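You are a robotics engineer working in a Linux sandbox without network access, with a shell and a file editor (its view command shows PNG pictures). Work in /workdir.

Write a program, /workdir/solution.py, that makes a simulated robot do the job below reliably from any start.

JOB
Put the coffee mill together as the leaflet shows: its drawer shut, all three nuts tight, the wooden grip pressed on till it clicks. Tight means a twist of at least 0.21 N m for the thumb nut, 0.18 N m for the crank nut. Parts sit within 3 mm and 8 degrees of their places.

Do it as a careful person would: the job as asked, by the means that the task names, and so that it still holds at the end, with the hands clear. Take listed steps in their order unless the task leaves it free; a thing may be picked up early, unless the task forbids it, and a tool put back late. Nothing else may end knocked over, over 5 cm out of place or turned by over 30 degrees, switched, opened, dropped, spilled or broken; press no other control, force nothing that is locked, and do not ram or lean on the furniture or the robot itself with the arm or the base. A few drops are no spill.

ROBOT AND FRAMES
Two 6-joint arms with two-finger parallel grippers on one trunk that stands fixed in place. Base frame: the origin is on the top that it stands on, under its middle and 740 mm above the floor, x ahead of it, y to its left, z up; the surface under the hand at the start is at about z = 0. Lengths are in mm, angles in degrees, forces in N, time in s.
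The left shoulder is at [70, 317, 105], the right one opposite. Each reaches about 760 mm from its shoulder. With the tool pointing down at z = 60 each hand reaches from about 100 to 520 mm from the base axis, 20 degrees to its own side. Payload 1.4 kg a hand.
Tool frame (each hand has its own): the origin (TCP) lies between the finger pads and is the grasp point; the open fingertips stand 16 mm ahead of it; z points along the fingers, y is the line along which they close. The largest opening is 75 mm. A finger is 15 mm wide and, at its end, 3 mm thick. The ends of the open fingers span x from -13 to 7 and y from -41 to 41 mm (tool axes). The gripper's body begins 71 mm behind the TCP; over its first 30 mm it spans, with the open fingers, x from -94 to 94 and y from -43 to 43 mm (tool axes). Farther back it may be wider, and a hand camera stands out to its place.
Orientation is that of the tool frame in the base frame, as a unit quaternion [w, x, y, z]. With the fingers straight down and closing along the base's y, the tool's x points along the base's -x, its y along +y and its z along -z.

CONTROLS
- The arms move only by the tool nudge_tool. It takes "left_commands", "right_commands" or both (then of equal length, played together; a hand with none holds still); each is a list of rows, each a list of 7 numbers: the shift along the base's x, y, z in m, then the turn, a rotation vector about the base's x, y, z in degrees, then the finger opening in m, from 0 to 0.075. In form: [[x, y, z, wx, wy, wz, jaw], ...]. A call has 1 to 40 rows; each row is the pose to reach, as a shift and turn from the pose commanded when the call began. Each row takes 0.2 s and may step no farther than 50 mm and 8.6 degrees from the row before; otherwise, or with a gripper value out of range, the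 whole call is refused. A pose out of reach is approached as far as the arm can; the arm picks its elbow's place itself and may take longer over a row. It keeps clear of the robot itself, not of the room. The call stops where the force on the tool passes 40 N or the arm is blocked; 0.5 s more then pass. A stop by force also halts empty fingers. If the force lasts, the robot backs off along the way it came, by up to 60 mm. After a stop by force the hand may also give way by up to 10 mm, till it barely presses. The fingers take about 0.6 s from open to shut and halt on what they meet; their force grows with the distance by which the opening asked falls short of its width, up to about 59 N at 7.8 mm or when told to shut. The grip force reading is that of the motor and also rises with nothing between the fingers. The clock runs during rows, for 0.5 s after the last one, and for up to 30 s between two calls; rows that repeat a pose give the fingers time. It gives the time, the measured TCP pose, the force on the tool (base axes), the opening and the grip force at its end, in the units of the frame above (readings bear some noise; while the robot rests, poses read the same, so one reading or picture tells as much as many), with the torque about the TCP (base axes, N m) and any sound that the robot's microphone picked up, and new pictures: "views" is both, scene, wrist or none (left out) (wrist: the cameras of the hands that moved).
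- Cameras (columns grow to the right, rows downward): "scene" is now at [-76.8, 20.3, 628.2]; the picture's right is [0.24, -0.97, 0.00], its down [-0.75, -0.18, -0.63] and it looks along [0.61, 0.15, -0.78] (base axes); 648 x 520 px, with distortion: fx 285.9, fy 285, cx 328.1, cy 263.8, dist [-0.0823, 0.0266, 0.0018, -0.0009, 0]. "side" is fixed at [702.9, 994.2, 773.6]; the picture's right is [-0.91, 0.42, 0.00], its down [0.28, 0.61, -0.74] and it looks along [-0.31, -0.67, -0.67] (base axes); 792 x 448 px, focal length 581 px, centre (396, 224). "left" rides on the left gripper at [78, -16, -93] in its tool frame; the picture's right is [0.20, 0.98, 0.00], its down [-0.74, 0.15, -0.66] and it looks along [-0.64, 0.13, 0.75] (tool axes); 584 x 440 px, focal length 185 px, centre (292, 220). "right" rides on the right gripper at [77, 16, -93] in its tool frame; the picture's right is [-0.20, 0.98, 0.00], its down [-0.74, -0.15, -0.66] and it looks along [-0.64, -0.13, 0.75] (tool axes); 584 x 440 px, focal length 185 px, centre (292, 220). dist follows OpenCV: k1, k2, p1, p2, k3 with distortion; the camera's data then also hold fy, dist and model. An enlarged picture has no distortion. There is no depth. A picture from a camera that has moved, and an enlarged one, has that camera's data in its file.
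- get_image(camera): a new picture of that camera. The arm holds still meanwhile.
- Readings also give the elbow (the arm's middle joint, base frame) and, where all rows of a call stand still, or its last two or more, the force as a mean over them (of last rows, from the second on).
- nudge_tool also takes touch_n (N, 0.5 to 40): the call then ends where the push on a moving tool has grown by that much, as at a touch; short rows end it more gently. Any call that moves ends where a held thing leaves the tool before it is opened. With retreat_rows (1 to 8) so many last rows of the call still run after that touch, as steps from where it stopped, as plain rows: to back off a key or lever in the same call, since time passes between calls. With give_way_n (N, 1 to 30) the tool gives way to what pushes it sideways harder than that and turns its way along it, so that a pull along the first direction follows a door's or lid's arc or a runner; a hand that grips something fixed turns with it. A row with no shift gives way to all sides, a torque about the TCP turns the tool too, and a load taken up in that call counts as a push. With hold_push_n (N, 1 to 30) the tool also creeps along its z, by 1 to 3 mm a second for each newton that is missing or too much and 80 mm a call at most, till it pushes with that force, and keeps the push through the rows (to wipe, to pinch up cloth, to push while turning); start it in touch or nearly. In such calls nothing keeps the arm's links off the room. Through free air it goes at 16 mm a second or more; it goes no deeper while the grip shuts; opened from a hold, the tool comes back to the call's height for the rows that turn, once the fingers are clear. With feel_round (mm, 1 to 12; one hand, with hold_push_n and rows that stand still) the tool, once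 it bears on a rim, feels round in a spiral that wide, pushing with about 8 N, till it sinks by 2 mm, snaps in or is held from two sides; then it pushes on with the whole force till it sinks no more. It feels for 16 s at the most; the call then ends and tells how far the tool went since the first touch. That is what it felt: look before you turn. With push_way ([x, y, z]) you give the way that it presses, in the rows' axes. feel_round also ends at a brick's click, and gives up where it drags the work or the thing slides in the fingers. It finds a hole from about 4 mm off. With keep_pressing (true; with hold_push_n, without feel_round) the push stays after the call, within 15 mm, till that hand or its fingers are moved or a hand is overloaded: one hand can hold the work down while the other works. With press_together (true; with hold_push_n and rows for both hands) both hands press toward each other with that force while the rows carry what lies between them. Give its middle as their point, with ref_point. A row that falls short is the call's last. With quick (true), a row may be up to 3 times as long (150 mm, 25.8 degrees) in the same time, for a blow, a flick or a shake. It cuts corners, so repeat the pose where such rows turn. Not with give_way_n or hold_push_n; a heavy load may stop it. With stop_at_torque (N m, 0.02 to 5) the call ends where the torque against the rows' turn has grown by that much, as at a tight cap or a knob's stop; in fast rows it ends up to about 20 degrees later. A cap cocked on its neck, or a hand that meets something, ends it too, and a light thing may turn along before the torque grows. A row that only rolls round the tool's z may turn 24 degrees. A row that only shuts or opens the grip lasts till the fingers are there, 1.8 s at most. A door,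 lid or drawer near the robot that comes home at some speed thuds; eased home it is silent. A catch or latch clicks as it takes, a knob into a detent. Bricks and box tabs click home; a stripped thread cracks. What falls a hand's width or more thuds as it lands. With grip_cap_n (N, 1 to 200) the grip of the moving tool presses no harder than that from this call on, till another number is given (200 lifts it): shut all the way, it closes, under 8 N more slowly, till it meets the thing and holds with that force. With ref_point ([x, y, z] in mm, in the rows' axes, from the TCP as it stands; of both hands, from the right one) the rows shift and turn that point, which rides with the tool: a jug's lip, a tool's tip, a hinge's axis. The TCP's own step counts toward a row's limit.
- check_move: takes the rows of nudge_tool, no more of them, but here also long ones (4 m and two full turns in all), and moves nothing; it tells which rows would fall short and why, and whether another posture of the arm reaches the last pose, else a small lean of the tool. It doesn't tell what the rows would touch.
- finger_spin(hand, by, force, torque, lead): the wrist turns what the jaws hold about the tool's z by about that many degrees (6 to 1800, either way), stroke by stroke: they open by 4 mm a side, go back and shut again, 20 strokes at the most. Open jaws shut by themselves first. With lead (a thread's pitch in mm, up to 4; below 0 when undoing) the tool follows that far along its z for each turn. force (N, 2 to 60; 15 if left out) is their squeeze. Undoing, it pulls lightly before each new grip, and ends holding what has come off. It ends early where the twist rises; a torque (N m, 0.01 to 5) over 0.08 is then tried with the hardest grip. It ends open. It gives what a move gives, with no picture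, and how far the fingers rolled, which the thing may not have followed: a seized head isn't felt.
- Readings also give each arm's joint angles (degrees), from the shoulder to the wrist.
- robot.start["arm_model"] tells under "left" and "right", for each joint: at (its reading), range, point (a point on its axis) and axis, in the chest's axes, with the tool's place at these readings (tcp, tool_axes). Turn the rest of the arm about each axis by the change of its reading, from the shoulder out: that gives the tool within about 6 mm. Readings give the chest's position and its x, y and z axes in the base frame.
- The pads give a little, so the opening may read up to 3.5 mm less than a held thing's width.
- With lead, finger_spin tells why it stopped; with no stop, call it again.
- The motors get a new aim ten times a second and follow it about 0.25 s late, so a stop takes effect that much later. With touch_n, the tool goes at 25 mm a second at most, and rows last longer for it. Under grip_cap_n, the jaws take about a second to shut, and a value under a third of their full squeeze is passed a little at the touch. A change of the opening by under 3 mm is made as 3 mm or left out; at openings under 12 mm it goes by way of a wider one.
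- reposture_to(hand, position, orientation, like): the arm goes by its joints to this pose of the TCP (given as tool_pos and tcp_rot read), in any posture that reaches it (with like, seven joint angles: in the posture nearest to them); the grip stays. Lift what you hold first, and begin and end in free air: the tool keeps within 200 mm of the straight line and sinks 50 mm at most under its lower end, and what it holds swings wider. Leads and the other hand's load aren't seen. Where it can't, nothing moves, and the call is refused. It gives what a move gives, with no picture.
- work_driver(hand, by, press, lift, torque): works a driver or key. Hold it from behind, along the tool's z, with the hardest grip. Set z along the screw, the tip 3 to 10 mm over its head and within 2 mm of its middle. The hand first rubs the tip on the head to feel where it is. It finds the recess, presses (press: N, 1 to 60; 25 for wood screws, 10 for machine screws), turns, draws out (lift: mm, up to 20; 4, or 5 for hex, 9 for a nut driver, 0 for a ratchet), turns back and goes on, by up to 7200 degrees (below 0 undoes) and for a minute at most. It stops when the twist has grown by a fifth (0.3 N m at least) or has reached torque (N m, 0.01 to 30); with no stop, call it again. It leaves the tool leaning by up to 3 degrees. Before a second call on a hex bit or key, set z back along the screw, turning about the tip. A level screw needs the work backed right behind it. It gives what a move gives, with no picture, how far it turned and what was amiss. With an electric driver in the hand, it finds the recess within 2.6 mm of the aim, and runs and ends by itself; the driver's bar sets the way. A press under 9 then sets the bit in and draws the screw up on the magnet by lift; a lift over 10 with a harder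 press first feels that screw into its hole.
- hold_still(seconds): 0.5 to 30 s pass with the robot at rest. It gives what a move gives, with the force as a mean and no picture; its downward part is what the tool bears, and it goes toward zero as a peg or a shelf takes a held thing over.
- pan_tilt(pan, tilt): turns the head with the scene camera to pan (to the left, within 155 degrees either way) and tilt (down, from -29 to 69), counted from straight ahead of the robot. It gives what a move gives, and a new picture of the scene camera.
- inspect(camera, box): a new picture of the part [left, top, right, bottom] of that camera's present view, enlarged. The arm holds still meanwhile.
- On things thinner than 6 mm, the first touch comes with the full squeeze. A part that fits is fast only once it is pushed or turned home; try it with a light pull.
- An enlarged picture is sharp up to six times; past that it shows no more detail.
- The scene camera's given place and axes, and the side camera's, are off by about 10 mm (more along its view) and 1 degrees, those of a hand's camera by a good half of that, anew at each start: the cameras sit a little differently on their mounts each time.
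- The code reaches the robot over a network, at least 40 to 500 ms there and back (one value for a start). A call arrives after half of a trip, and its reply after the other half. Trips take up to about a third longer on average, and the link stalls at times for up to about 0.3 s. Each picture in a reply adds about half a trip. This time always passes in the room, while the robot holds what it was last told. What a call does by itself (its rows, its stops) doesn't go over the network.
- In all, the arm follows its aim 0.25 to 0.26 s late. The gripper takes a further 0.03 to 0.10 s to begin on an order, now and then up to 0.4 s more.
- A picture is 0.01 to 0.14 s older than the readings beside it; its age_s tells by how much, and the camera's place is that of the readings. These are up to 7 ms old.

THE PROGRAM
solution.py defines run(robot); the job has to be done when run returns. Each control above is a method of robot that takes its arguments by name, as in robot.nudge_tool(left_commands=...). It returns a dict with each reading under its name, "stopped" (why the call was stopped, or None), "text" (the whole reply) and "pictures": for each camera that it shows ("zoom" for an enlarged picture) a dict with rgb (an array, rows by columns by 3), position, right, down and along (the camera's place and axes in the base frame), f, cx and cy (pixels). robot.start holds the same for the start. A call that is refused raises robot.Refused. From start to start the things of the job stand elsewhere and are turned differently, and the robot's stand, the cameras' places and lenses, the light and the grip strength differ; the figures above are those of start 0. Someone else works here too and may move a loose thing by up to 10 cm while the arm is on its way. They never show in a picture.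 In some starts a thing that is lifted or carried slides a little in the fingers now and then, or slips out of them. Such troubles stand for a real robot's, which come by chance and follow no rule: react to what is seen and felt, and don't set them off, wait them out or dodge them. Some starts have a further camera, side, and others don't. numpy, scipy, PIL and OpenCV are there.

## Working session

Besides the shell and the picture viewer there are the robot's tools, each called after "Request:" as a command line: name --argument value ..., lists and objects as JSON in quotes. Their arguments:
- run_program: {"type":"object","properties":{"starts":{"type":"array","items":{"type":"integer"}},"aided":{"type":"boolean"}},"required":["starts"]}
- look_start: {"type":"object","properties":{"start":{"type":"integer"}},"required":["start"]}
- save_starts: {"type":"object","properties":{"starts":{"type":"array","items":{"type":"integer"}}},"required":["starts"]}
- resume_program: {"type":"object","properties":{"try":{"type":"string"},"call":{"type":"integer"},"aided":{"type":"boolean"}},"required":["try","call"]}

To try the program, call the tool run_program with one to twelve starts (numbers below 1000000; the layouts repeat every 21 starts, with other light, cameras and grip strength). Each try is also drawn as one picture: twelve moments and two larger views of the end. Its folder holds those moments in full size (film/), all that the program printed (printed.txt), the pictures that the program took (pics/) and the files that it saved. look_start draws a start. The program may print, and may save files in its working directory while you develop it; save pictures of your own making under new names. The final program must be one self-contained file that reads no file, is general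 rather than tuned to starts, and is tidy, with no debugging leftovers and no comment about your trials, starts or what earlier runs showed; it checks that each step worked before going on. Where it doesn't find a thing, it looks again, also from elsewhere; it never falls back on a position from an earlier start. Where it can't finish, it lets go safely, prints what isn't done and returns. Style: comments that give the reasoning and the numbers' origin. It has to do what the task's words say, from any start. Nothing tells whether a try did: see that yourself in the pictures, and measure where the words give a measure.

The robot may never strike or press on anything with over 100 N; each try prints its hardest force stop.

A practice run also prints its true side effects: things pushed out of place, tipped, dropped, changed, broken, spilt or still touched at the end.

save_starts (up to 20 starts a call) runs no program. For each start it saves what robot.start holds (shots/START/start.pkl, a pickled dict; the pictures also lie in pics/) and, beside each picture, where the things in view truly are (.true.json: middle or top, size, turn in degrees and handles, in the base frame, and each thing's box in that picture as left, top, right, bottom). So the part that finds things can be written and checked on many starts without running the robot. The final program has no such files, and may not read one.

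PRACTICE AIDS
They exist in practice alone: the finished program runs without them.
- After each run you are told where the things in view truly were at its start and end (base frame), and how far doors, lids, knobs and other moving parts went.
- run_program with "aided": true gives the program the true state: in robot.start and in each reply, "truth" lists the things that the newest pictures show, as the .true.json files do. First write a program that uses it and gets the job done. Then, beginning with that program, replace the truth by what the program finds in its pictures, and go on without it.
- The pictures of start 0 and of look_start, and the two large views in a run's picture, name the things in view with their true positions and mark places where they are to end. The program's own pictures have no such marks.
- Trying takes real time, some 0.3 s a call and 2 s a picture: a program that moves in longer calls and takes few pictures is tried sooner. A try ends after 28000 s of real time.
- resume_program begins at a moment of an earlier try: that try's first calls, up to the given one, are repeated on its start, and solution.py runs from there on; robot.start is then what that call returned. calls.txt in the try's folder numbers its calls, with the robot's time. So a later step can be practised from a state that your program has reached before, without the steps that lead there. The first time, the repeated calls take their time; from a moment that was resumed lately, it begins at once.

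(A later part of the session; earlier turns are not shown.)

```bash
cd /workdir; cat src/i_survey.py
```

```text
# --------------------------------------------------------------------------------------
# Finding the things.
# --------------------------------------------------------------------------------------

WANTED = (LEAFLET, CASE, BLOCK, SPINDLE, DRAWER, HOPPER, CRANK, COVER, BURR, GRIND_RING, GRIP, THUMB_NUT, THUMB_NUT,
          CRANK_NUT, LOCK_RING, CONE, SLEEVE, WASHER)


def parked(side, azimuth):
    """Drawn back and up, over everything but the leaflet."""
    return pose(ARM_FOOT[side] * (1, 1, 0) + 190 * along(azimuth) + 270 * Z, tool_rot(azimuth, 45))


class Survey(Bench):
    def __init__(self, robot):
        super().__init__(robot)
        self.table = None           # the table's outline, as far as it has been seen
        self.refuted = []           # faint finds that a closer look didn't bear out
        self.spindle_drawn = False  # till it has been drawn out, the spindle is found by its block

    def missing(self):
        kinds = list(WANTED)
        for thing in self.things:
            if thing.kind in kinds and not thing.unsure:
                kinds.remove(thing.kind)
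        return kinds

    def surroundings(self):
        """The wall behind the leaflet, and a ceiling over whatever hasn't been found yet."""
        blocks = []
        missing = [kind for kind in self.missing() if kind is not LEAFLET]
        if missing:
            tallest = max(SPINDLE_IN_BLOCK + SPINDLE_LENGTH if kind is BLOCK else apply(kind.stances[0], kind.mesh.points)[:, 2].max() for kind in missing)
            blocks.append(placed_blocks([slab(-2000, 2000, -2000, 2000, 0, tallest)], np.eye(4)))
        if LEAFLET not in self.missing():
            T = self.the(LEAFLET).T
            edge = max(((self.table - T[:2, 3]) @ T[:2, 1]).max(), LEAFLET.blocks[0, 1] * 2)
            walls = [T @ pose((0, edge, 0))]
            # The leaflet may stand 7 degrees askew, so the table's far edge is heeded too. That is traced to within 20 mm.
            for corner, side in zip(self.table, np.roll(self.table, -1, 0) - self.table):
                if norm(side) > 100 and abs(wrap(heading(side) + 180 - yaw_of(T))) < 25:
                    walls.append(flat(*corner, heading(side) + 180) @ pose((0, -20, 0)))
            blocks += [placed_blocks([slab(-2000, 2000, 0, 500, 0, 2000)], wall) for wall in walls]
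        return blocks

    def on_table(self, points):
        """How far inside the table's outline these points lie."""
        sides = np.roll(self.table, -1, 0) - self.table
        inward = np.c_[-sides[:, 1], sides[:, 0]] / np.linalg.norm(sides, axis=1, keepdims=True)
        return ((np.atleast_2d(points)[:, None, :2] - self.table) * inward).sum(2).min(1)

    @staticmethod
    def off_limits(point):
        return min(norm(point - foot) for foot in ARM_FOOT.values()) > 900

    def trace_table(self, colours):
        rim = colours.view.on_level(colours.table_hull, 0)[:, :2]
        rim = np.vstack([rim] + ([] if self.table is None else [self.table]))
        self.table = cv2.convexHull(np.clip(rim, -2000, 2000).astype(np.float32))[:, 0].astype(float)

    def park(self, *arms, avoid=None):
        """Out of the scene camera's way, and clear of the balls to avoid: straight ahead, or as near to that as may be."""
        for arm in arms or self.arms.values():
            room, outward = self.room(arm), np.sign(ARM_FOOT[arm.side][1])
            places = [parked(arm.side, outward * azimuth) for azimuth in (5, 18, 32, -10, 48, 65, 85, 105)]

            def clearance(T):
                if avoid is None:
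                    return min(room.at(T, 75), 35)
                return min(room.at(T, 75), 35, least_gap(self.arm_balls(arm.side, solve_arm(arm.side, T), 75), avoid) - 25)

            # While the other arm has a thing in hand, this one stays where it is if it may.
            here = [arm.T] if arm.other.held and arm.T[2, 3] > 240 and solve_arm(arm.side, arm.T) is not None else []
            T = max(here + places, key=clearance)
            if apart(T, arm.T)[0] > 15:
                self.travel(arm, T)

    @staticmethod
    def lay(thing, view, fit):
        """Take a thing's place from a fit. A camera's aim is good to 0.15 degrees on the head and
        0.6 on a hand, which tells the more the flatter it looks across the table."""
        thing.lying = on_the_table(view, thing.kind, fit.T, thing.lying)
        sight = thing.middle - view.camera[:3, 3]
        thing.doubt = 2 + math.radians(0.15 if view.name == "scene" else 0.6) * (sight @ sight) / abs(sight[2])

    def identify(self, colours, blob, kinds, toppled=False):
        """Which of these kinds shows on this blob, by its colours and then by its edges. Gives the thing or None."""
        view, guesses = colours.view, []
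        for kind in set(kinds):
            if colours.area(kind.paint, blob) > 0.2 * kind.paint_area and (kind is not SPINDLE or self.spindle_drawn):
                for stance in kind.stances[:None if toppled else 1]:
                    guesses += [(score, kind, T) for score, T in colours.guess(kind, stance, blob)[:3] if score > 0.25]
        guesses.sort(key=lambda guess: -guess[0])
        best, found = 1.15, None
        for score, kind, T in guesses[:12 if toppled else 6]:
            if score < guesses[0][0] - 0.25:
                continue
            thing = Thing(kind, T, self)
            slide = 1.5 + kind.radius / 15
            prior = self.bearings.doubt(view, thing.placed, thing.middle) * 0.25 + spread((slide, slide, 0.3), (0.2, 0.2, 6))
            fit = locate(view, kind.mesh, T, prior + rocking(kind, T), thing.middle, self.others_than(near=thing.middle),
                         (0, -6, 6) if kind.radius > 40 or on_its_side(T) else (0,), 3, restarts=6 * (kind is CASE))
            score, shown = colours.agreement(kind.mesh, fit.T)
            self.note(kind, fit, score, shown)
            if fit.cover > 0.35 and score[0] > 0.4 and shown[0] > 0.35 and fit.cover + score[0] > best:
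                self.lay(thing, view, fit)
                best, found = fit.cover + score[0], thing
                # The corner of a half hidden thing can pass for a small one with a merit of up to 1.3.
                thing.faint, thing.tumbled = best < 1.38 or shown[0] < 0.8, toppled and thing.loose
                refuted = any(other.kind is kind and norm(other.middle - thing.middle) < 15 for other in self.refuted)
                if thing.faint and refuted or shown[0] < (0.45 if best > 1.45 else 0.65) or self.off_limits(thing.middle):
                    found = None
                elif thing.tumbled:
                    thing.doubt = max(thing.doubt, 10)      # so that it gets a closer look
        return found

    def find_leaflet(self, colours):
        """It is too like the wall to be told by its colour, so its foot is looked for."""
        view, best, found = colours.view, 1.2, None
        bare = colours.like("table")
        for T in colours.straight_feet(420):
            fit = locate(view, LEAFLET.mesh, T, spread((12, 5, 8), (0.6, 0.6, 2), T), tries=3)
            # The fit may catch on the printed frame, so it only tells the place along the foot's line.
            T = shifted(T, T[:3, 0] * (T[:3, 0] @ (on_the_table(view, LEAFLET, fit.T, T) - T)[:3, 3]))
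            # A strip of table lies before its foot; behind the board none shows.
            front, face = (view.project(apply(T, [(x, y, z) for x in range(-200, 201, 10) for y, z in rows]))
                           for rows in ([(-20, 0)], [(10, 17), (35, 60), (70, 120), (130, 225)]))
            free = view.sample(front, 1 - colours.covered) * view.inside(front)
            score = (view.sample(front, bare) * free).sum() / (free.sum() + 3) - 3 * view.sample(face, bare).mean()
            self.note(LEAFLET, fit, [score], [free.mean()])
            if fit.cover > 0.45 and fit.cover + score > best:
                best, found = fit.cover + score, Thing(LEAFLET, T, self)
        if found:
            self.things.append(found)
            self.cover(colours, found)

    def note(self, *a):
        pass

    def adopt(self, thing):
        self.things.append(thing)
        if thing.kind is CASE:
            self.bearings.forget_case(thing.lying, 20, 3)
        if thing.kind is BLOCK and not self.spindle_drawn:
            self.things.append(self.spindle_in_block())

    def spindle_in_block(self):
        return Thing(SPINDLE, shifted(self.the(BLOCK).T, SPINDLE_IN_BLOCK * Z), self)

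    def search(self, name, kinds=WANTED, toppled=False, keen=False):
        """Look for the missing ones of these kinds with a camera. Gives the wide picture's colours."""
        wide = self.colours(self.look(name))
        if name == "scene":
            self.trace_table(wide)
        if LEAFLET in kinds and LEAFLET in self.missing():
            self.find_leaflet(wide)
        if SPINDLE in kinds and SPINDLE in self.missing() and BLOCK not in self.missing():
            # It may have slipped straight back into its hole.
            spindle = self.spindle_in_block()
            seen = self.sight_loose(spindle, name)
            self.things += [spindle] * bool(seen and seen[1].cover > 0.5)
        tried = []
        while True:
            wanted = [kind for kind in self.missing() if kind in kinds and kind is not LEAFLET]
            blobs = [(blob, wide.view.on_level(blob.mean(0), 0)) for blob in wide.blobs(keen)] if wanted else []
            blobs = [(blob, p) for blob, p in blobs if all(norm(p - before) > 12 for before in tried)
                     and not self.off_limits(p) and norm(p - wide.view.camera[:3, 3]) < wide.view.f * 4.5
                     and (any(wide.area(kind.paint, blob) > 0.1 * kind.paint_area for kind in wanted)
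                          or keen and len(blob) < 200 and all(norm((p - thing.middle)[:2]) > thing.kind.radius + 20 for thing in self.things))]
            if not blobs or len(tried) > 40:
                return wide
            blob, p = blobs[0]
            tried.append(p)
            close = self.colours(self.look(name, wide.view.on_level(blob, 10), 25))
            for blob in close.blobs():
                # What touches the picture's edge gets a picture of its own.
                mine = close.view.inside(blob, 12).all() or norm(close.view.on_level(blob.mean(0), 0) - p) < 40
                while mine and len(blob) > 30:
                    thing = self.identify(close, blob, [kind for kind in wanted if kind in self.missing()], toppled)
                    if not thing:
                        break
                    self.adopt(thing)
                    self.cover(wide, thing)
                    self.cover(close, thing)
                    blob = blob[close.covered[blob[:, 1], blob[:, 0]] == 0]

    def viewpoints(self, arm, target, distances):
        """Tool poses from which the hand camera sees a point above its fingers, nearest first."""
        room, eye = self.room(arm), self.bearings.mount(arm.side)[:3, 3]
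        bearing = heading(target - ARM_FOOT[arm.side])
        for distance in distances:
            found = []
            for swing, down, skew in itertools.product((0, -35, 35, -70, 70), (30, 42, 54, 66, 78), (0, -25, 25)):
                R = tool_rot(bearing + swing + skew, 80 - down)
                T = pose(target - distance * rz(bearing + swing) @ ry(down)[:, 0] - R @ eye, R)
                # Swung round by over 105 degrees, the arm is soon stopped by the pole.
                if slack(arm.side, T) > 5 and abs(solve_arm(arm.side, T)[0]) < 105 and room.at(T, 75) > 22:
                    ray = np.linspace(apply(T, eye), target, 40)[:-3]
                    if gaps_to(room.solids, np.c_[ray, np.zeros(len(ray))]).min() > 5:
                        found.append(T)
            if found:
                yield found

    def calibrate(self, arm, count=5):
        """Sight the case from postures as unlike each other as may be."""
        target = apply(self.the(CASE).T, (0, 0, 92))
        rings = self.viewpoints(arm, target, (210, 270, 340, 420, 510, 610, 720))
        poses = [T for ring_ in itertools.islice(rings, 2) for T in ring_]
        joints = np.array([solve_arm(arm.side, T) for T in poses]).reshape(-1, 6) * (1, 1, 1, 1, 1, 0.6)
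        order, unlike = [], -np.abs(joints - np.median(joints, 0)).sum(1) if poses else []
        while len(order) < min(len(poses), count + 4):
            distances = np.linalg.norm(joints - joints[np.argmax(unlike)], axis=1)
            order, unlike = order + [int(np.argmax(unlike))], np.minimum(unlike, distances) if order else distances
        before, done, misses = (self.bearings.x.copy(), self.bearings.P.copy()), set(), 0
        # The first fit starts from farthest off. Caught on the wrong edges, it covers up to half
        # of the outline and spoils all later ones; so it has to be good, and to be borne out.
        for k, least in [(k, least) for least in (0.62, 0.53) for k in order]:
            if k in done or len(done) == count:
                continue
            try:
                self.travel(arm, poses[k])
            except Trouble:
                continue
            if self.sight_case(arm.side, 0.45 if done else least):
                done.add(k)
            elif done:
                misses += 1
            if misses > 2 * len(done) - 1 > 0:
                self.bearings.x, self.bearings.P, done, misses = before[0].copy(), before[1].copy(), set(), 0
        if len(done) < 2:
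            raise Trouble(f"the {arm.side} hand's camera can't make out the case")

    def go_and_see(self, target, distances):
        """Bring a hand camera to where it sees a point, steeply and from near by. Gives that arm, or None."""
        options = [(norm(T[:3, 3] - target) + 200 * abs(T[2, 2] + 0.9), arm, T) for arm in self.arms.values()
                   if not arm.held for T in next(self.viewpoints(arm, target, distances), [])]
        for _, arm, T in sorted(options, key=lambda option: option[0])[:3]:
            try:
                self.travel(arm, T)
                return arm
            except Trouble:
                continue
        return None

    def glimpsed(self):
        """A thing that needs a closer look, or None."""
        return next((thing for thing in self.things if (thing.faint or thing.doubt > 9) and (thing.loose or thing.kind is BLOCK)), None)

    def find_all(self, toppled=False):
        """Search till nothing is missing: with the scene camera, then with the hands behind whatever hid the table from it."""
        ticks = np.arange(-900, 900, 25.0)
        cells = np.array([(x, y, 8) for x in ticks for y in ticks])
        reach = np.min([np.linalg.norm(cells - foot, axis=1) for foot in ARM_FOOT.values()], 0)
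        cells = cells[(reach < 800) & (reach > 65) & (self.on_table(cells) > 10)]
        cells = cells[gaps_to(self.room(self.arms["left"]).solids, np.c_[cells, np.full(len(cells), 8)]).min(1) > 0]
        # The parts were laid out around the case, so the cells near it are the likeliest.
        unseen = np.exp(-np.linalg.norm(cells - self.the(CASE).middle, axis=1) / 250)

        def sweep(name, keen=False):
            wide = self.search(name, toppled=toppled, keen=keen)
            at = wide.view.project(cells)
            near = wide.view.inside(at) & (wide.view.local(cells)[:, 2] > 20) & (np.linalg.norm(wide.view.local(cells), axis=1) < wide.view.f * 4)
            # A blob that wasn't recognised stays worth another look.
            unseen[near] *= 1 - 0.9 * wide.view.sample(at[near], wide.like("table") * (1 - wide.covered))

        sweep("scene")
        for _ in range(30):
            glimpsed = self.glimpsed()
            if glimpsed:
                arm = self.confirm(glimpsed)
            elif self.missing():
                nearness = np.exp(-(np.linalg.norm(cells[:, None] - cells, axis=2) / 50) ** 2).astype(np.float32)
                k = int(np.argmax(unseen * (nearness @ unseen)))
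                unseen *= 1 - 0.6 * nearness[k]
                arm = self.go_and_see(cells[k], (260, 340, 430, 530))
            else:
                return
            # An arm hides other things from the scene camera when it is out than when it is parked.
            for name in (arm.side, "scene") if arm else ():
                if self.missing():
                    sweep(name, keen=not glimpsed)
            if arm and self.missing():
                self.park(arm)
                sweep("scene")
        if self.missing():
            raise Trouble("not found: " + ", ".join(kind.name for kind in self.missing()))

    def confirm(self, thing):
        """Take a closer look at what was seen faintly or from afar. Gives the arm that looked, or None."""
        arm = self.go_and_see(thing.middle, (220, 280, 340))
        seen = arm and self.sight_loose(thing, arm.side)
        if seen:
            self.lay(thing, *seen)
            if thing.kind is BLOCK and not self.spindle_drawn:
                self.the(SPINDLE).lying = self.spindle_in_block().lying
        elif arm and thing.faint:
            self.refuted.append(thing)
            self.forget(thing)
        thing.faint, thing.doubt = False, min(thing.doubt, 9)
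        return arm

    def forget(self, thing):
        """While the spindle is found by its block, the two are forgotten together."""
        pair = (BLOCK, SPINDLE) if thing.kind in (BLOCK, SPINDLE) and not self.spindle_drawn else ()
        self.things = [other for other in self.things if other is not thing and other.kind not in pair]

    def find_case(self, name):
        """Sight the case, which may have been nudged or even moved. From close by, little but its
        long edges may show; the hopper then tells how far it has gone along them."""
        hopper = [thing for thing in self.things if thing.kind is HOPPER and thing.seat is not None]
        for shift, turn, least, parts in ((0.3, 0.2, 0.45, ()), (4, 3, 0.5, hopper), (35, 10, 0.55, hopper)):
            before = self.bearings.P.copy()
            self.bearings.loosen_case(shift, turn)
            if self.sight_case(name, least, parts):
                return True
            self.bearings.P = before
        return False

    def check_things(self):
        """Someone else works here too: see that no bare table shows where a thing was, and find what has gone."""
        view = self.look("scene")
        bare = Colours(view, self.table_tints["scene"]).like("table")
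        for thing in [thing for thing in self.things if thing.loose or thing.kind in (CASE, BLOCK)]:
            points, paints, shown = patches(view, thing.kind.mesh, thing.T, self.others_than(thing, near=thing.middle), 80)
            at = view.project(apply(thing.T, points[shown & (paints != "mirror")]))
            at = at[view.sample(at, view.blind) == 0]
            if len(at) < 12 or view.sample(at, bare).mean() < (0.1 if thing.kind is CASE else 0.25 if thing.kind.radius > 25 else 0.5):
                continue
            if thing.kind is CASE:
                self.find_case("scene")
                continue
            seen = thing.loose and self.sight_loose(thing, "scene")
            if seen:
                self.lay(thing, *seen)
            else:
                self.forget(thing)
        if self.missing():
            self.search("scene", toppled=True)
        if self.missing() or self.glimpsed():
            self.park()
            self.find_all(toppled=True)

    def look_round(self, kind, *others):
        """Find one big thing, if need be with the head turned; others are taken along."""
        pan, tilt = self.robot.start["head pan, tilt"]
        self.search("scene", (kind, *others))
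        for aside, up in ((20, 8), (-20, 8), (45, 0), (-45, 0), (0, 20)):
            if kind in self.missing():
                self.turn_head(pan + aside, tilt - up)
                self.search("scene", (kind,))
                self.turn_head(pan, tilt)
        if kind in self.missing():
            raise Trouble(f"the {kind.name} isn't in sight")

    def survey(self):
        for arm in self.arms.values():
            if not self.things and arm.T[2, 3] < 240:
                arm.line(shifted(arm.T, 20 * Z))
                arm.follow([arm.true_q, solve_arm(arm.side, parked(arm.side, arm.q[0]))], rest=1)
            for jaw in (45, 75):
                arm.grip(jaw)
                self.sight_fingers(arm)
        self.look_round(LEAFLET, CASE)
        self.park()
        self.look_round(CASE, BLOCK)
        self.sight_case("scene")
        for arm in sorted(self.arms.values(), key=lambda arm: norm(ARM_FOOT[arm.side] - self.the(CASE).middle)):
            self.calibrate(arm)
            self.park(arm)
        # The scene camera's place is better known now, so what it saw is looked at anew.
        self.sight_case("scene")
        leaflet = self.the(LEAFLET)
        self.things, self.table, self.refuted = [self.the(CASE)], None, []
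        self.search("scene", (LEAFLET,))
        if LEAFLET in self.missing():
            self.things.append(leaflet)
        self.find_all()
```

```bash
cd /workdir; cat src/f_room.py; grep -n "FOREARM_BEND\|^JOINT\|def slack" -A1 src/a_geom.py | head -50; grep -h "leant on" runs/05[3-6]*/replies.txt | wc -l; for d in runs/05[0-6]*; do m=$(grep -o "[a-z]* [a-z]* leant on [a-z ]*, up to [0-9]* N" $d/replies.txt | sort -t' ' -k8 -n | tail -1); [ -n "$m" ] && echo $d $m; done
```

```text
# --------------------------------------------------------------------------------------
# Keeping clear. The arm is a heap of balls (x, y, z, radius); everything else is blocks.
# --------------------------------------------------------------------------------------

def finger_balls():
    balls = []
    for z in (13.9, 10, 5, 0, -6, -13, -21, -30, -40, -50):
        front, back, thick = (np.interp(z, FINGER[:, 0], FINGER[:, k]) for k in (2, 3, 5))
        radius = thick / 2
        count = int((front - back) / max(5, 1.5 * radius)) + 1
        balls += [(x, radius, z, radius) for x in np.linspace(back + 0.7 * radius, front - 0.7 * radius, count)]
    return np.array(balls + [(x, 16, -60, 12) for x in np.linspace(-84, -4, 6)])


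FINGER_BALLS = finger_balls()
FINGERS = slice(14, 14 + 2 * len(FINGER_BALLS))         # where they are among a whole arm's balls
# The rack housing and the motor behind it, each with 3 mm to spare.
BODY_BALLS = np.array([(x, y, -74, 15) for x in np.linspace(-79, -9, 5) for y in np.linspace(-34, 34, 5)]
                      + [(-44, 0, z, 34) for z in (-100, -125, -150)] + [(-76, 0, -105, 20)])
# What is always there: the head's pole, and the arms' columns and foot plates.
POLE = [post(45, 0, 70), post(28, 70, 700)]
FOOT = [post(52, 0, 150), slab(-39, 39, -102, 102, 0, 11)]
# The controller keeps the hand 18.5 mm from these; they are fitted to its answers, within some 4 mm.
GUARDED_POLE, GUARDED_FOOT, GUARDED_SHOULDER = [post(39, 0, 40)], [post(48, 0, 116), slab(-21, 21, -96, 96, 0, 43)], [post(46, 0, 195)]
FIXTURES = [lathe([(52, 0), (52, 20), (28, 70)], "black", False, 12), lathe([(26, z) for z in range(0, 560, 60)], "black", False, 12).at(pose(R=ry(-16)))] + [
    mesh.at(flat(*ARM_FOOT[side][:2])) for side in SIDES
    for mesh in (cuboid(-37, 37, -101, 101, 0, 8, "black"), lathe([(42, 0), (56, 80), (56, 150)], "black", False, 12))]
DICE = np.random.default_rng(0)
SPHERE = np.array([unit(v) for v in itertools.product((-1, 0, 1), repeat=3) if any(v)])


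def hand_balls(gap, camera):
    one = FINGER_BALLS + (0, gap / 2, 0, 0)
    stalk = [(*(vec(-16, 0, -110) * (1 - share) + camera * share), 8) for share in np.linspace(0.1, 0.85, 7)]
    return np.vstack([one, one * (1, -1, 1, 1), BODY_BALLS, stalk, [(*(camera + (5, 0, -6)), 19)]])


def link_balls(side, q):
    """Balls of the upper arm, forearm and wrist, with 8 mm to spare; and the tool's pose."""
    shoulder, elbow, wrist, cross, T = arm_points(side, q)
    knee = elbow + rz(q[0]) @ ry(q[1] + q[2]) @ vec(FOREARM[0], 0, 55)
    steps = np.linspace(0, 1, 5)[:, None]
    # A motor, 62 mm thick, stands out by 102 mm from the back of the wrist.
    motor = cross + np.array([(-52, 0, -5), (-80, 0, -5)]) @ (rz(q[0]) @ ry(q[1:4].sum())).T
    centres = np.vstack([shoulder + (0.2 + 0.8 * steps) * (elbow - shoulder), knee + steps * (wrist - knee), (wrist + cross) / 2, cross, motor])
    return np.c_[centres, [50] * 5 + [42] * 5 + [45, 45, 38, 41]], T


def placed_blocks(blocks, T):
    """Blocks in the base frame: x, y, cosine, sine, half length, half width, rounding, bottom, top."""
    blocks = np.asarray(blocks, float)
    centres = apply(T, np.c_[blocks[:, :2], np.zeros(len(blocks))])
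    return np.c_[centres[:, :2], np.tile(T[:2, 0], (len(blocks), 1)), blocks[:, 2:5], blocks[:, 5:] + T[2, 3]]


def gaps_to(blocks, balls):
    """The distance from each ball (rows) to each block (columns); below 0 they overlap."""
    dx, dy = balls[:, :1] - blocks[:, 0], balls[:, 1:2] - blocks[:, 1]
    u = np.abs(dx * blocks[:, 2] + dy * blocks[:, 3]) - blocks[:, 4]
    v = np.abs(dy * blocks[:, 2] - dx * blocks[:, 3]) - blocks[:, 5]
    aside = np.hypot(np.maximum(u, 0), np.maximum(v, 0)) + np.minimum(np.maximum(u, v), 0) - blocks[:, 6]
    above = np.maximum(blocks[:, 7] - balls[:, 2:3], balls[:, 2:3] - blocks[:, 8])
    return np.hypot(np.maximum(aside, 0), np.maximum(above, 0)) + np.minimum(np.maximum(aside, above), 0) - balls[:, 3:]


def blocks_near(blocks, balls):
    reach = blocks[:, 4:7].sum(1, keepdims=True) + 60
    return ((blocks[:, :2] + reach > balls[:, :2].min(0)) & (blocks[:, :2] - reach < balls[:, :2].max(0))).all(1)


def thinned(balls):
    """All the big balls and every third small one, for speed."""
    return balls[(balls[:, 3] > 17) | (np.arange(len(balls)) % 3 == 0)]


def least_gap(balls, others):
    return float((cdist(balls[:, :3], others[:, :3]) - balls[:, 3:] - others[:, 3]).min())


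def balls_of(kind):
    """Balls that fill a part's blocks, for when it is carried."""
    balls = []
    for x, y, a, b, rounding, low, high in kind.blocks:
        half = vec(a + rounding, b + rounding, (high - low) / 2)
        radius = min(half.min(), 12)
        grid = [np.linspace(-h + radius, h - radius, math.ceil((h - radius) / max(radius, 6)) + 1) for h in half]
        for u, v, w in itertools.product(*grid):
            out = math.hypot(u, v) / max(rounding - radius, 1e-6) if a == b == 0 else 0
            balls.append((x + u / max(out, 1), y + v / max(out, 1), (low + high) / 2 + w, radius))
    return np.array(balls)


def swept(a, b):
    """The most that any point of the arm moves between two sets of joint angles, in mm."""
    return float(np.abs(b - a) @ vec(11, 11, 8, 5, 3.5, 2.2))


class Room:
    """What one arm has to keep clear of, and paths through it."""

    def __init__(self, side, bearings, blocks, other_arm, limits=()):
        self.side, self.bearings, self.camera, self.other_arm = side, bearings, bearings.mount(side)[:3, 3], other_arm
        feet = [flat(*ARM_FOOT[name][:2]) for name in (side, SIDES[side == "left"])]
        own, other = (placed_blocks(FOOT, foot) for foot in feet)
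        self.column, self.solids = own[:1], np.vstack([placed_blocks(POLE, np.eye(4)), own[1:], other, *blocks])
        self.robot = np.vstack([self.solids[:len(POLE)], own, other, placed_blocks([post(75, 0, 400)], feet[1])])
        self.guarded = np.vstack([placed_blocks(GUARDED_POLE, np.eye(4)), placed_blocks(GUARDED_FOOT, feet[0]),
                                  placed_blocks(GUARDED_FOOT + GUARDED_SHOULDER, feet[1])])
        self.limits = np.vstack([np.empty((0, 9)), *limits])        # the wall and the like, which the upper arm can't reach
        self.barred, self._hands = (), {}                           # joint angles that the controller has turned down

    def balls(self, q, gap, load=None):
        """The arm at these true joint angles; `load` is balls in the tool frame."""
        if gap not in self._hands:
            self._hands[gap] = hand_balls(gap, self.camera)
        hand = self._hands[gap] if load is None else np.vstack([self._hands[gap], load])
        links, T = link_balls(self.side, q)
        return np.vstack([links, np.c_[apply(T, hand[:, :3]), hand[:, 3]]])

    def gaps(self, q, balls):
        """The clearance of each ball."""
        links, hand = balls[:FINGERS.start], balls[FINGERS.start:]
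        gaps = balls[:, 2] - balls[:, 3]
        # With the wrist over its own column, the controller no longer knows which way to swing.
        own = min(gaps_to(self.column, hand).min() - 3, self.leeway(q, balls) + 4, least_gap(hand[-40:], links[:4]),
                  ((links[[9, 11], :2] - ARM_FOOT[self.side][:2]) @ along(q[0])[:2]).min() - 50)
        # The controller itself keeps the arm off the robot, so a third of the margin does there.
        gaps[0] = min(gaps[0], 3 * own, gaps_to(self.limits, balls[4:]).min(initial=999), *(swept(q, p) / 4 for p in self.barred))
        if self.other_arm is not None:
            # It wants up to 45 mm between the arms, and the usual margin of 18 then leaves 55.
            gaps[0] = min(gaps[0], 0.4 * (least_gap(thinned(balls), self.other_arm) - 10))
        near = blocks_near(self.solids, balls)
        return np.minimum(gaps, gaps_to(self.solids[near], balls).min(1)) if near.any() else gaps

    def leeway(self, q, balls):
        """How far the hand is from where the controller stops it, up to 30 mm. That goes by the readings."""
        hand = balls[FINGERS.start:FINGERS.stop + len(BODY_BALLS) + 8]
        if gaps_to(self.guarded, hand[::3]).min() > 60:
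            return 30.0
        misread = forward(self.side, q - self.bearings.bend(self.side, q)) @ inv(forward(self.side, q))
        gaps = gaps_to(self.guarded, np.c_[apply(misread, hand[:, :3]), hand[:, 3]]).min(1) - 18.5
        return min(gaps[:2 * len(FINGER_BALLS)].min(), gaps.min() + 4, 30.0)        # the body's balls have room to spare

    def crowding(self, balls):
        """By how much the arm comes within 55 mm of the robot, where the controller may refuse to go."""
        return max(55 - gaps_to(self.robot, balls[5::2]).min(), 0)

    def at_joints(self, q, gap, load=None):
        return float(self.gaps(q, self.balls(q, gap, load)).min())

    def at(self, T, gap, load=None):
        """The clearance at a tool pose; -99 if it is out of reach."""
        q = solve_arm(self.side, T)
        return -99.0 if q is None or (q < JOINT_LOW).any() or (q > JOINT_HIGH).any() else self.at_joints(q, gap, load)

    def free_share(self, a, b, gap, load, margin):
        """How much of the straight run between two sets of joint angles keeps the margin."""
        travel, done, good = swept(a, b), 0.0, 0.0
        while done < travel:
            clear = self.at_joints(a + (b - a) * done / travel, gap, load)
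            if clear < margin:
                return good / travel
            good = done
            done += max(6.0, min(clear, 60) - margin / 2)
        return 1.0

    def path(self, a, b, gap, load=None, margin=18):
        """Joint angles to pass through from a to b, or None. Grows a tree from each end till they meet."""
        # The ends may lie close to things, so each first rises to where the margin holds.
        ends = [self.way_out(q, gap, load, margin) for q in (a, b)]
        margin = min(margin, *(self.at_joints(end[-1], gap, load) - 1 for end in ends))
        if margin < 2:
            return None

        def share(p, q):
            return self.free_share(p, q, gap, load, margin)

        def grow(tree, goal, partly):
            """Gives the new branch, if it gets to the goal."""
            branch = min(tree, key=lambda branch: norm(branch[-1] - goal))
            got = share(branch[-1], goal)
            if got == 1 or partly and got * norm(goal - branch[-1]) > 6:
                tree.append(branch + [goal if got == 1 else branch[-1] + 0.75 * got * (goal - branch[-1])])
                return tree[-1] if got == 1 else None

        trees = [[[end[-1]]] for end in ends]
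        way = [ends[0][-1], ends[1][-1]] if share(ends[0][-1], ends[1][-1]) == 1 else None
        for attempt in range(5000):
            if way:
                break
            # Halfway and higher is tried first; later the guesses stray ever farther.
            guess = a + (b - a) * DICE.uniform(-0.1, 1.1, 6) + DICE.normal(0, min(8 + attempt, 40), 6) - vec(0, 20, 5, 15, 0, 0) * DICE.uniform(0, 1.5)
            if attempt > 300 and attempt % 4 < 2:
                # An arm that is hemmed in has to feel its way out from where its tree has got to.
                guess = trees[attempt % 2][DICE.integers(len(trees[attempt % 2]))][-1] + DICE.normal(0, (8, 12, 12, 15, 20, 25))
            guess = np.clip(guess, JOINT_LOW + vec(0, 0, 15, 0, 0, 0), JOINT_HIGH)
            # The hand never points within 40 degrees of straight up, nor swings round behind the robot.
            if guess[1:4].sum() > 40 and abs(guess[0]) < max(100, abs(a[0]) + 5, abs(b[0]) + 5) and self.at_joints(guess, gap, load) >= margin:
                grown = [grow(tree, guess, attempt > 60) for tree in trees]
                if all(grown):
                    way = grown[0] + grown[1][-2::-1]
        if way is None:
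            return None
        short = [way[0]]
        while len(way) > 1:
            way = way[next(k for k in range(len(way) - 1, 0, -1) if k == 1 or share(way[0], way[k]) == 1):]
            short.append(way[0])
        return ends[0][:-1] + (short if load is None else self.kept_low(short, gap, load, margin)) + ends[1][-2::-1]

    def kept_low(self, way, gap, load, margin):
        """A thing is best carried low and over bare table: if it slips from under 70 mm it stays where it
        falls, and from higher up it bounces and rolls off. Bends a path that way, one point at a time."""
        def marked(q):
            T = forward(self.side, q)
            x, y, z = apply(T, load[:, :3].mean(0))
            return q, T, 1 + z / 80 + 2 * np.clip(1 - gaps_to(self.solids, np.array([(x, y, 15, 0)])).min() / 80, 0, 1)

        def cost(*marks):
            """Each stretch counts by the time that it takes."""
            return sum(norm(vec(*apart(A, B)) / (40, 7.5)) * (r + s) for (_, A, r), (_, B, s) in itertools.pairwise(marks))

        marks = [marked(a + (b - a) * share) for a, b in itertools.pairwise(way)
                 for share in np.linspace(0, 1, math.ceil(swept(a, b) / 130), endpoint=False)] + [marked(way[-1])]
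        for k in list(range(1, len(marks) - 1)) * 100:
            before, now, after = marks[k - 1:k + 2]
            smooth = now[0] + ((before[0] + after[0]) / 2 - now[0]) * DICE.uniform(0, 0.8, 6)
            q = solve_arm(self.side, shifted(forward(self.side, smooth), DICE.normal((0, 0, -8), 14)))
            if q is None or (q < JOINT_LOW + 3).any() or (q > JOINT_HIGH - 3).any() or cost(before, marked(q), after) >= cost(before, now, after):
                continue
            # The hand cuts corners by some 10 mm, so these points keep that much more clear.
            if self.at_joints(q, gap, load) > 30 and all(self.free_share(p, q, gap, load, margin) == 1 for p in (before[0], after[0])):
                marks[k] = marked(q)
        return [mark[0] for mark in marks]

    def way_out(self, q, gap, load, margin):
        """Short steps from q, to ever more clearance, till the margin holds."""
        way, clear = [q], self.at_joints(q, gap, load)
        while clear < margin + 2 and len(way) < 16:
            T = forward(self.side, way[-1])
            inward = unit((ARM_FOOT[self.side] - T[:3, 3]) * (1, 1, 0))
            directions = [unit(d) for d in (Z, -T[:3, 2], Z + inward, inward, Z - inward, Z + T[:3, 1], Z - T[:3, 1], inward - Z / 4)]
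            # Fingers that straddle something gain nothing till they are past it.
            for count in range(1, 7):
                gaps = [self.at(shifted(T, 8 * count * d), gap, load) for d in directions]
                if max(gaps, default=-99) > clear + 0.3:
                    break
                directions = [d for d, kept in zip(directions, gaps) if kept > clear - 0.7]
            else:
                break
            way += [solve_arm(self.side, shifted(T, 8 * (k + 1) * directions[np.argmax(gaps)])) for k in range(count)]
            clear = max(gaps)
        return way
134:FOREARM_BEND = math.degrees(math.atan2(-FOREARM[0], FOREARM[2]))
135:# The elbow is straight at FOREARM_BEND. It is kept 15 degrees short of that, which leaves 4 mm
136-# of reach for corrections. The rest stay 4 degrees inside their stops.
137:JOINT_LOW = vec(-144, -84, FOREARM_BEND + 15, -84, -80, -114)
138:JOINT_HIGH = vec(144, 114, 171, 85, 80, 114)
139-
--
182:    shoulder, elbow = math.degrees(shoulder), math.degrees(bend) + FOREARM_BEND
183-    return vec(azimuth, shoulder, elbow, math.degrees(pitch) - shoulder - elbow, math.degrees(yaw), math.degrees(roll))
--
186:def slack(side, T):
187-    """Degrees that the tightest joint has left at this tool pose; below 0 it is out of reach."""
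10
runs/055_start183 right forearm leant on something, up to 23 N
runs/056_start208 right forearm leant on something, up to 125 N
```

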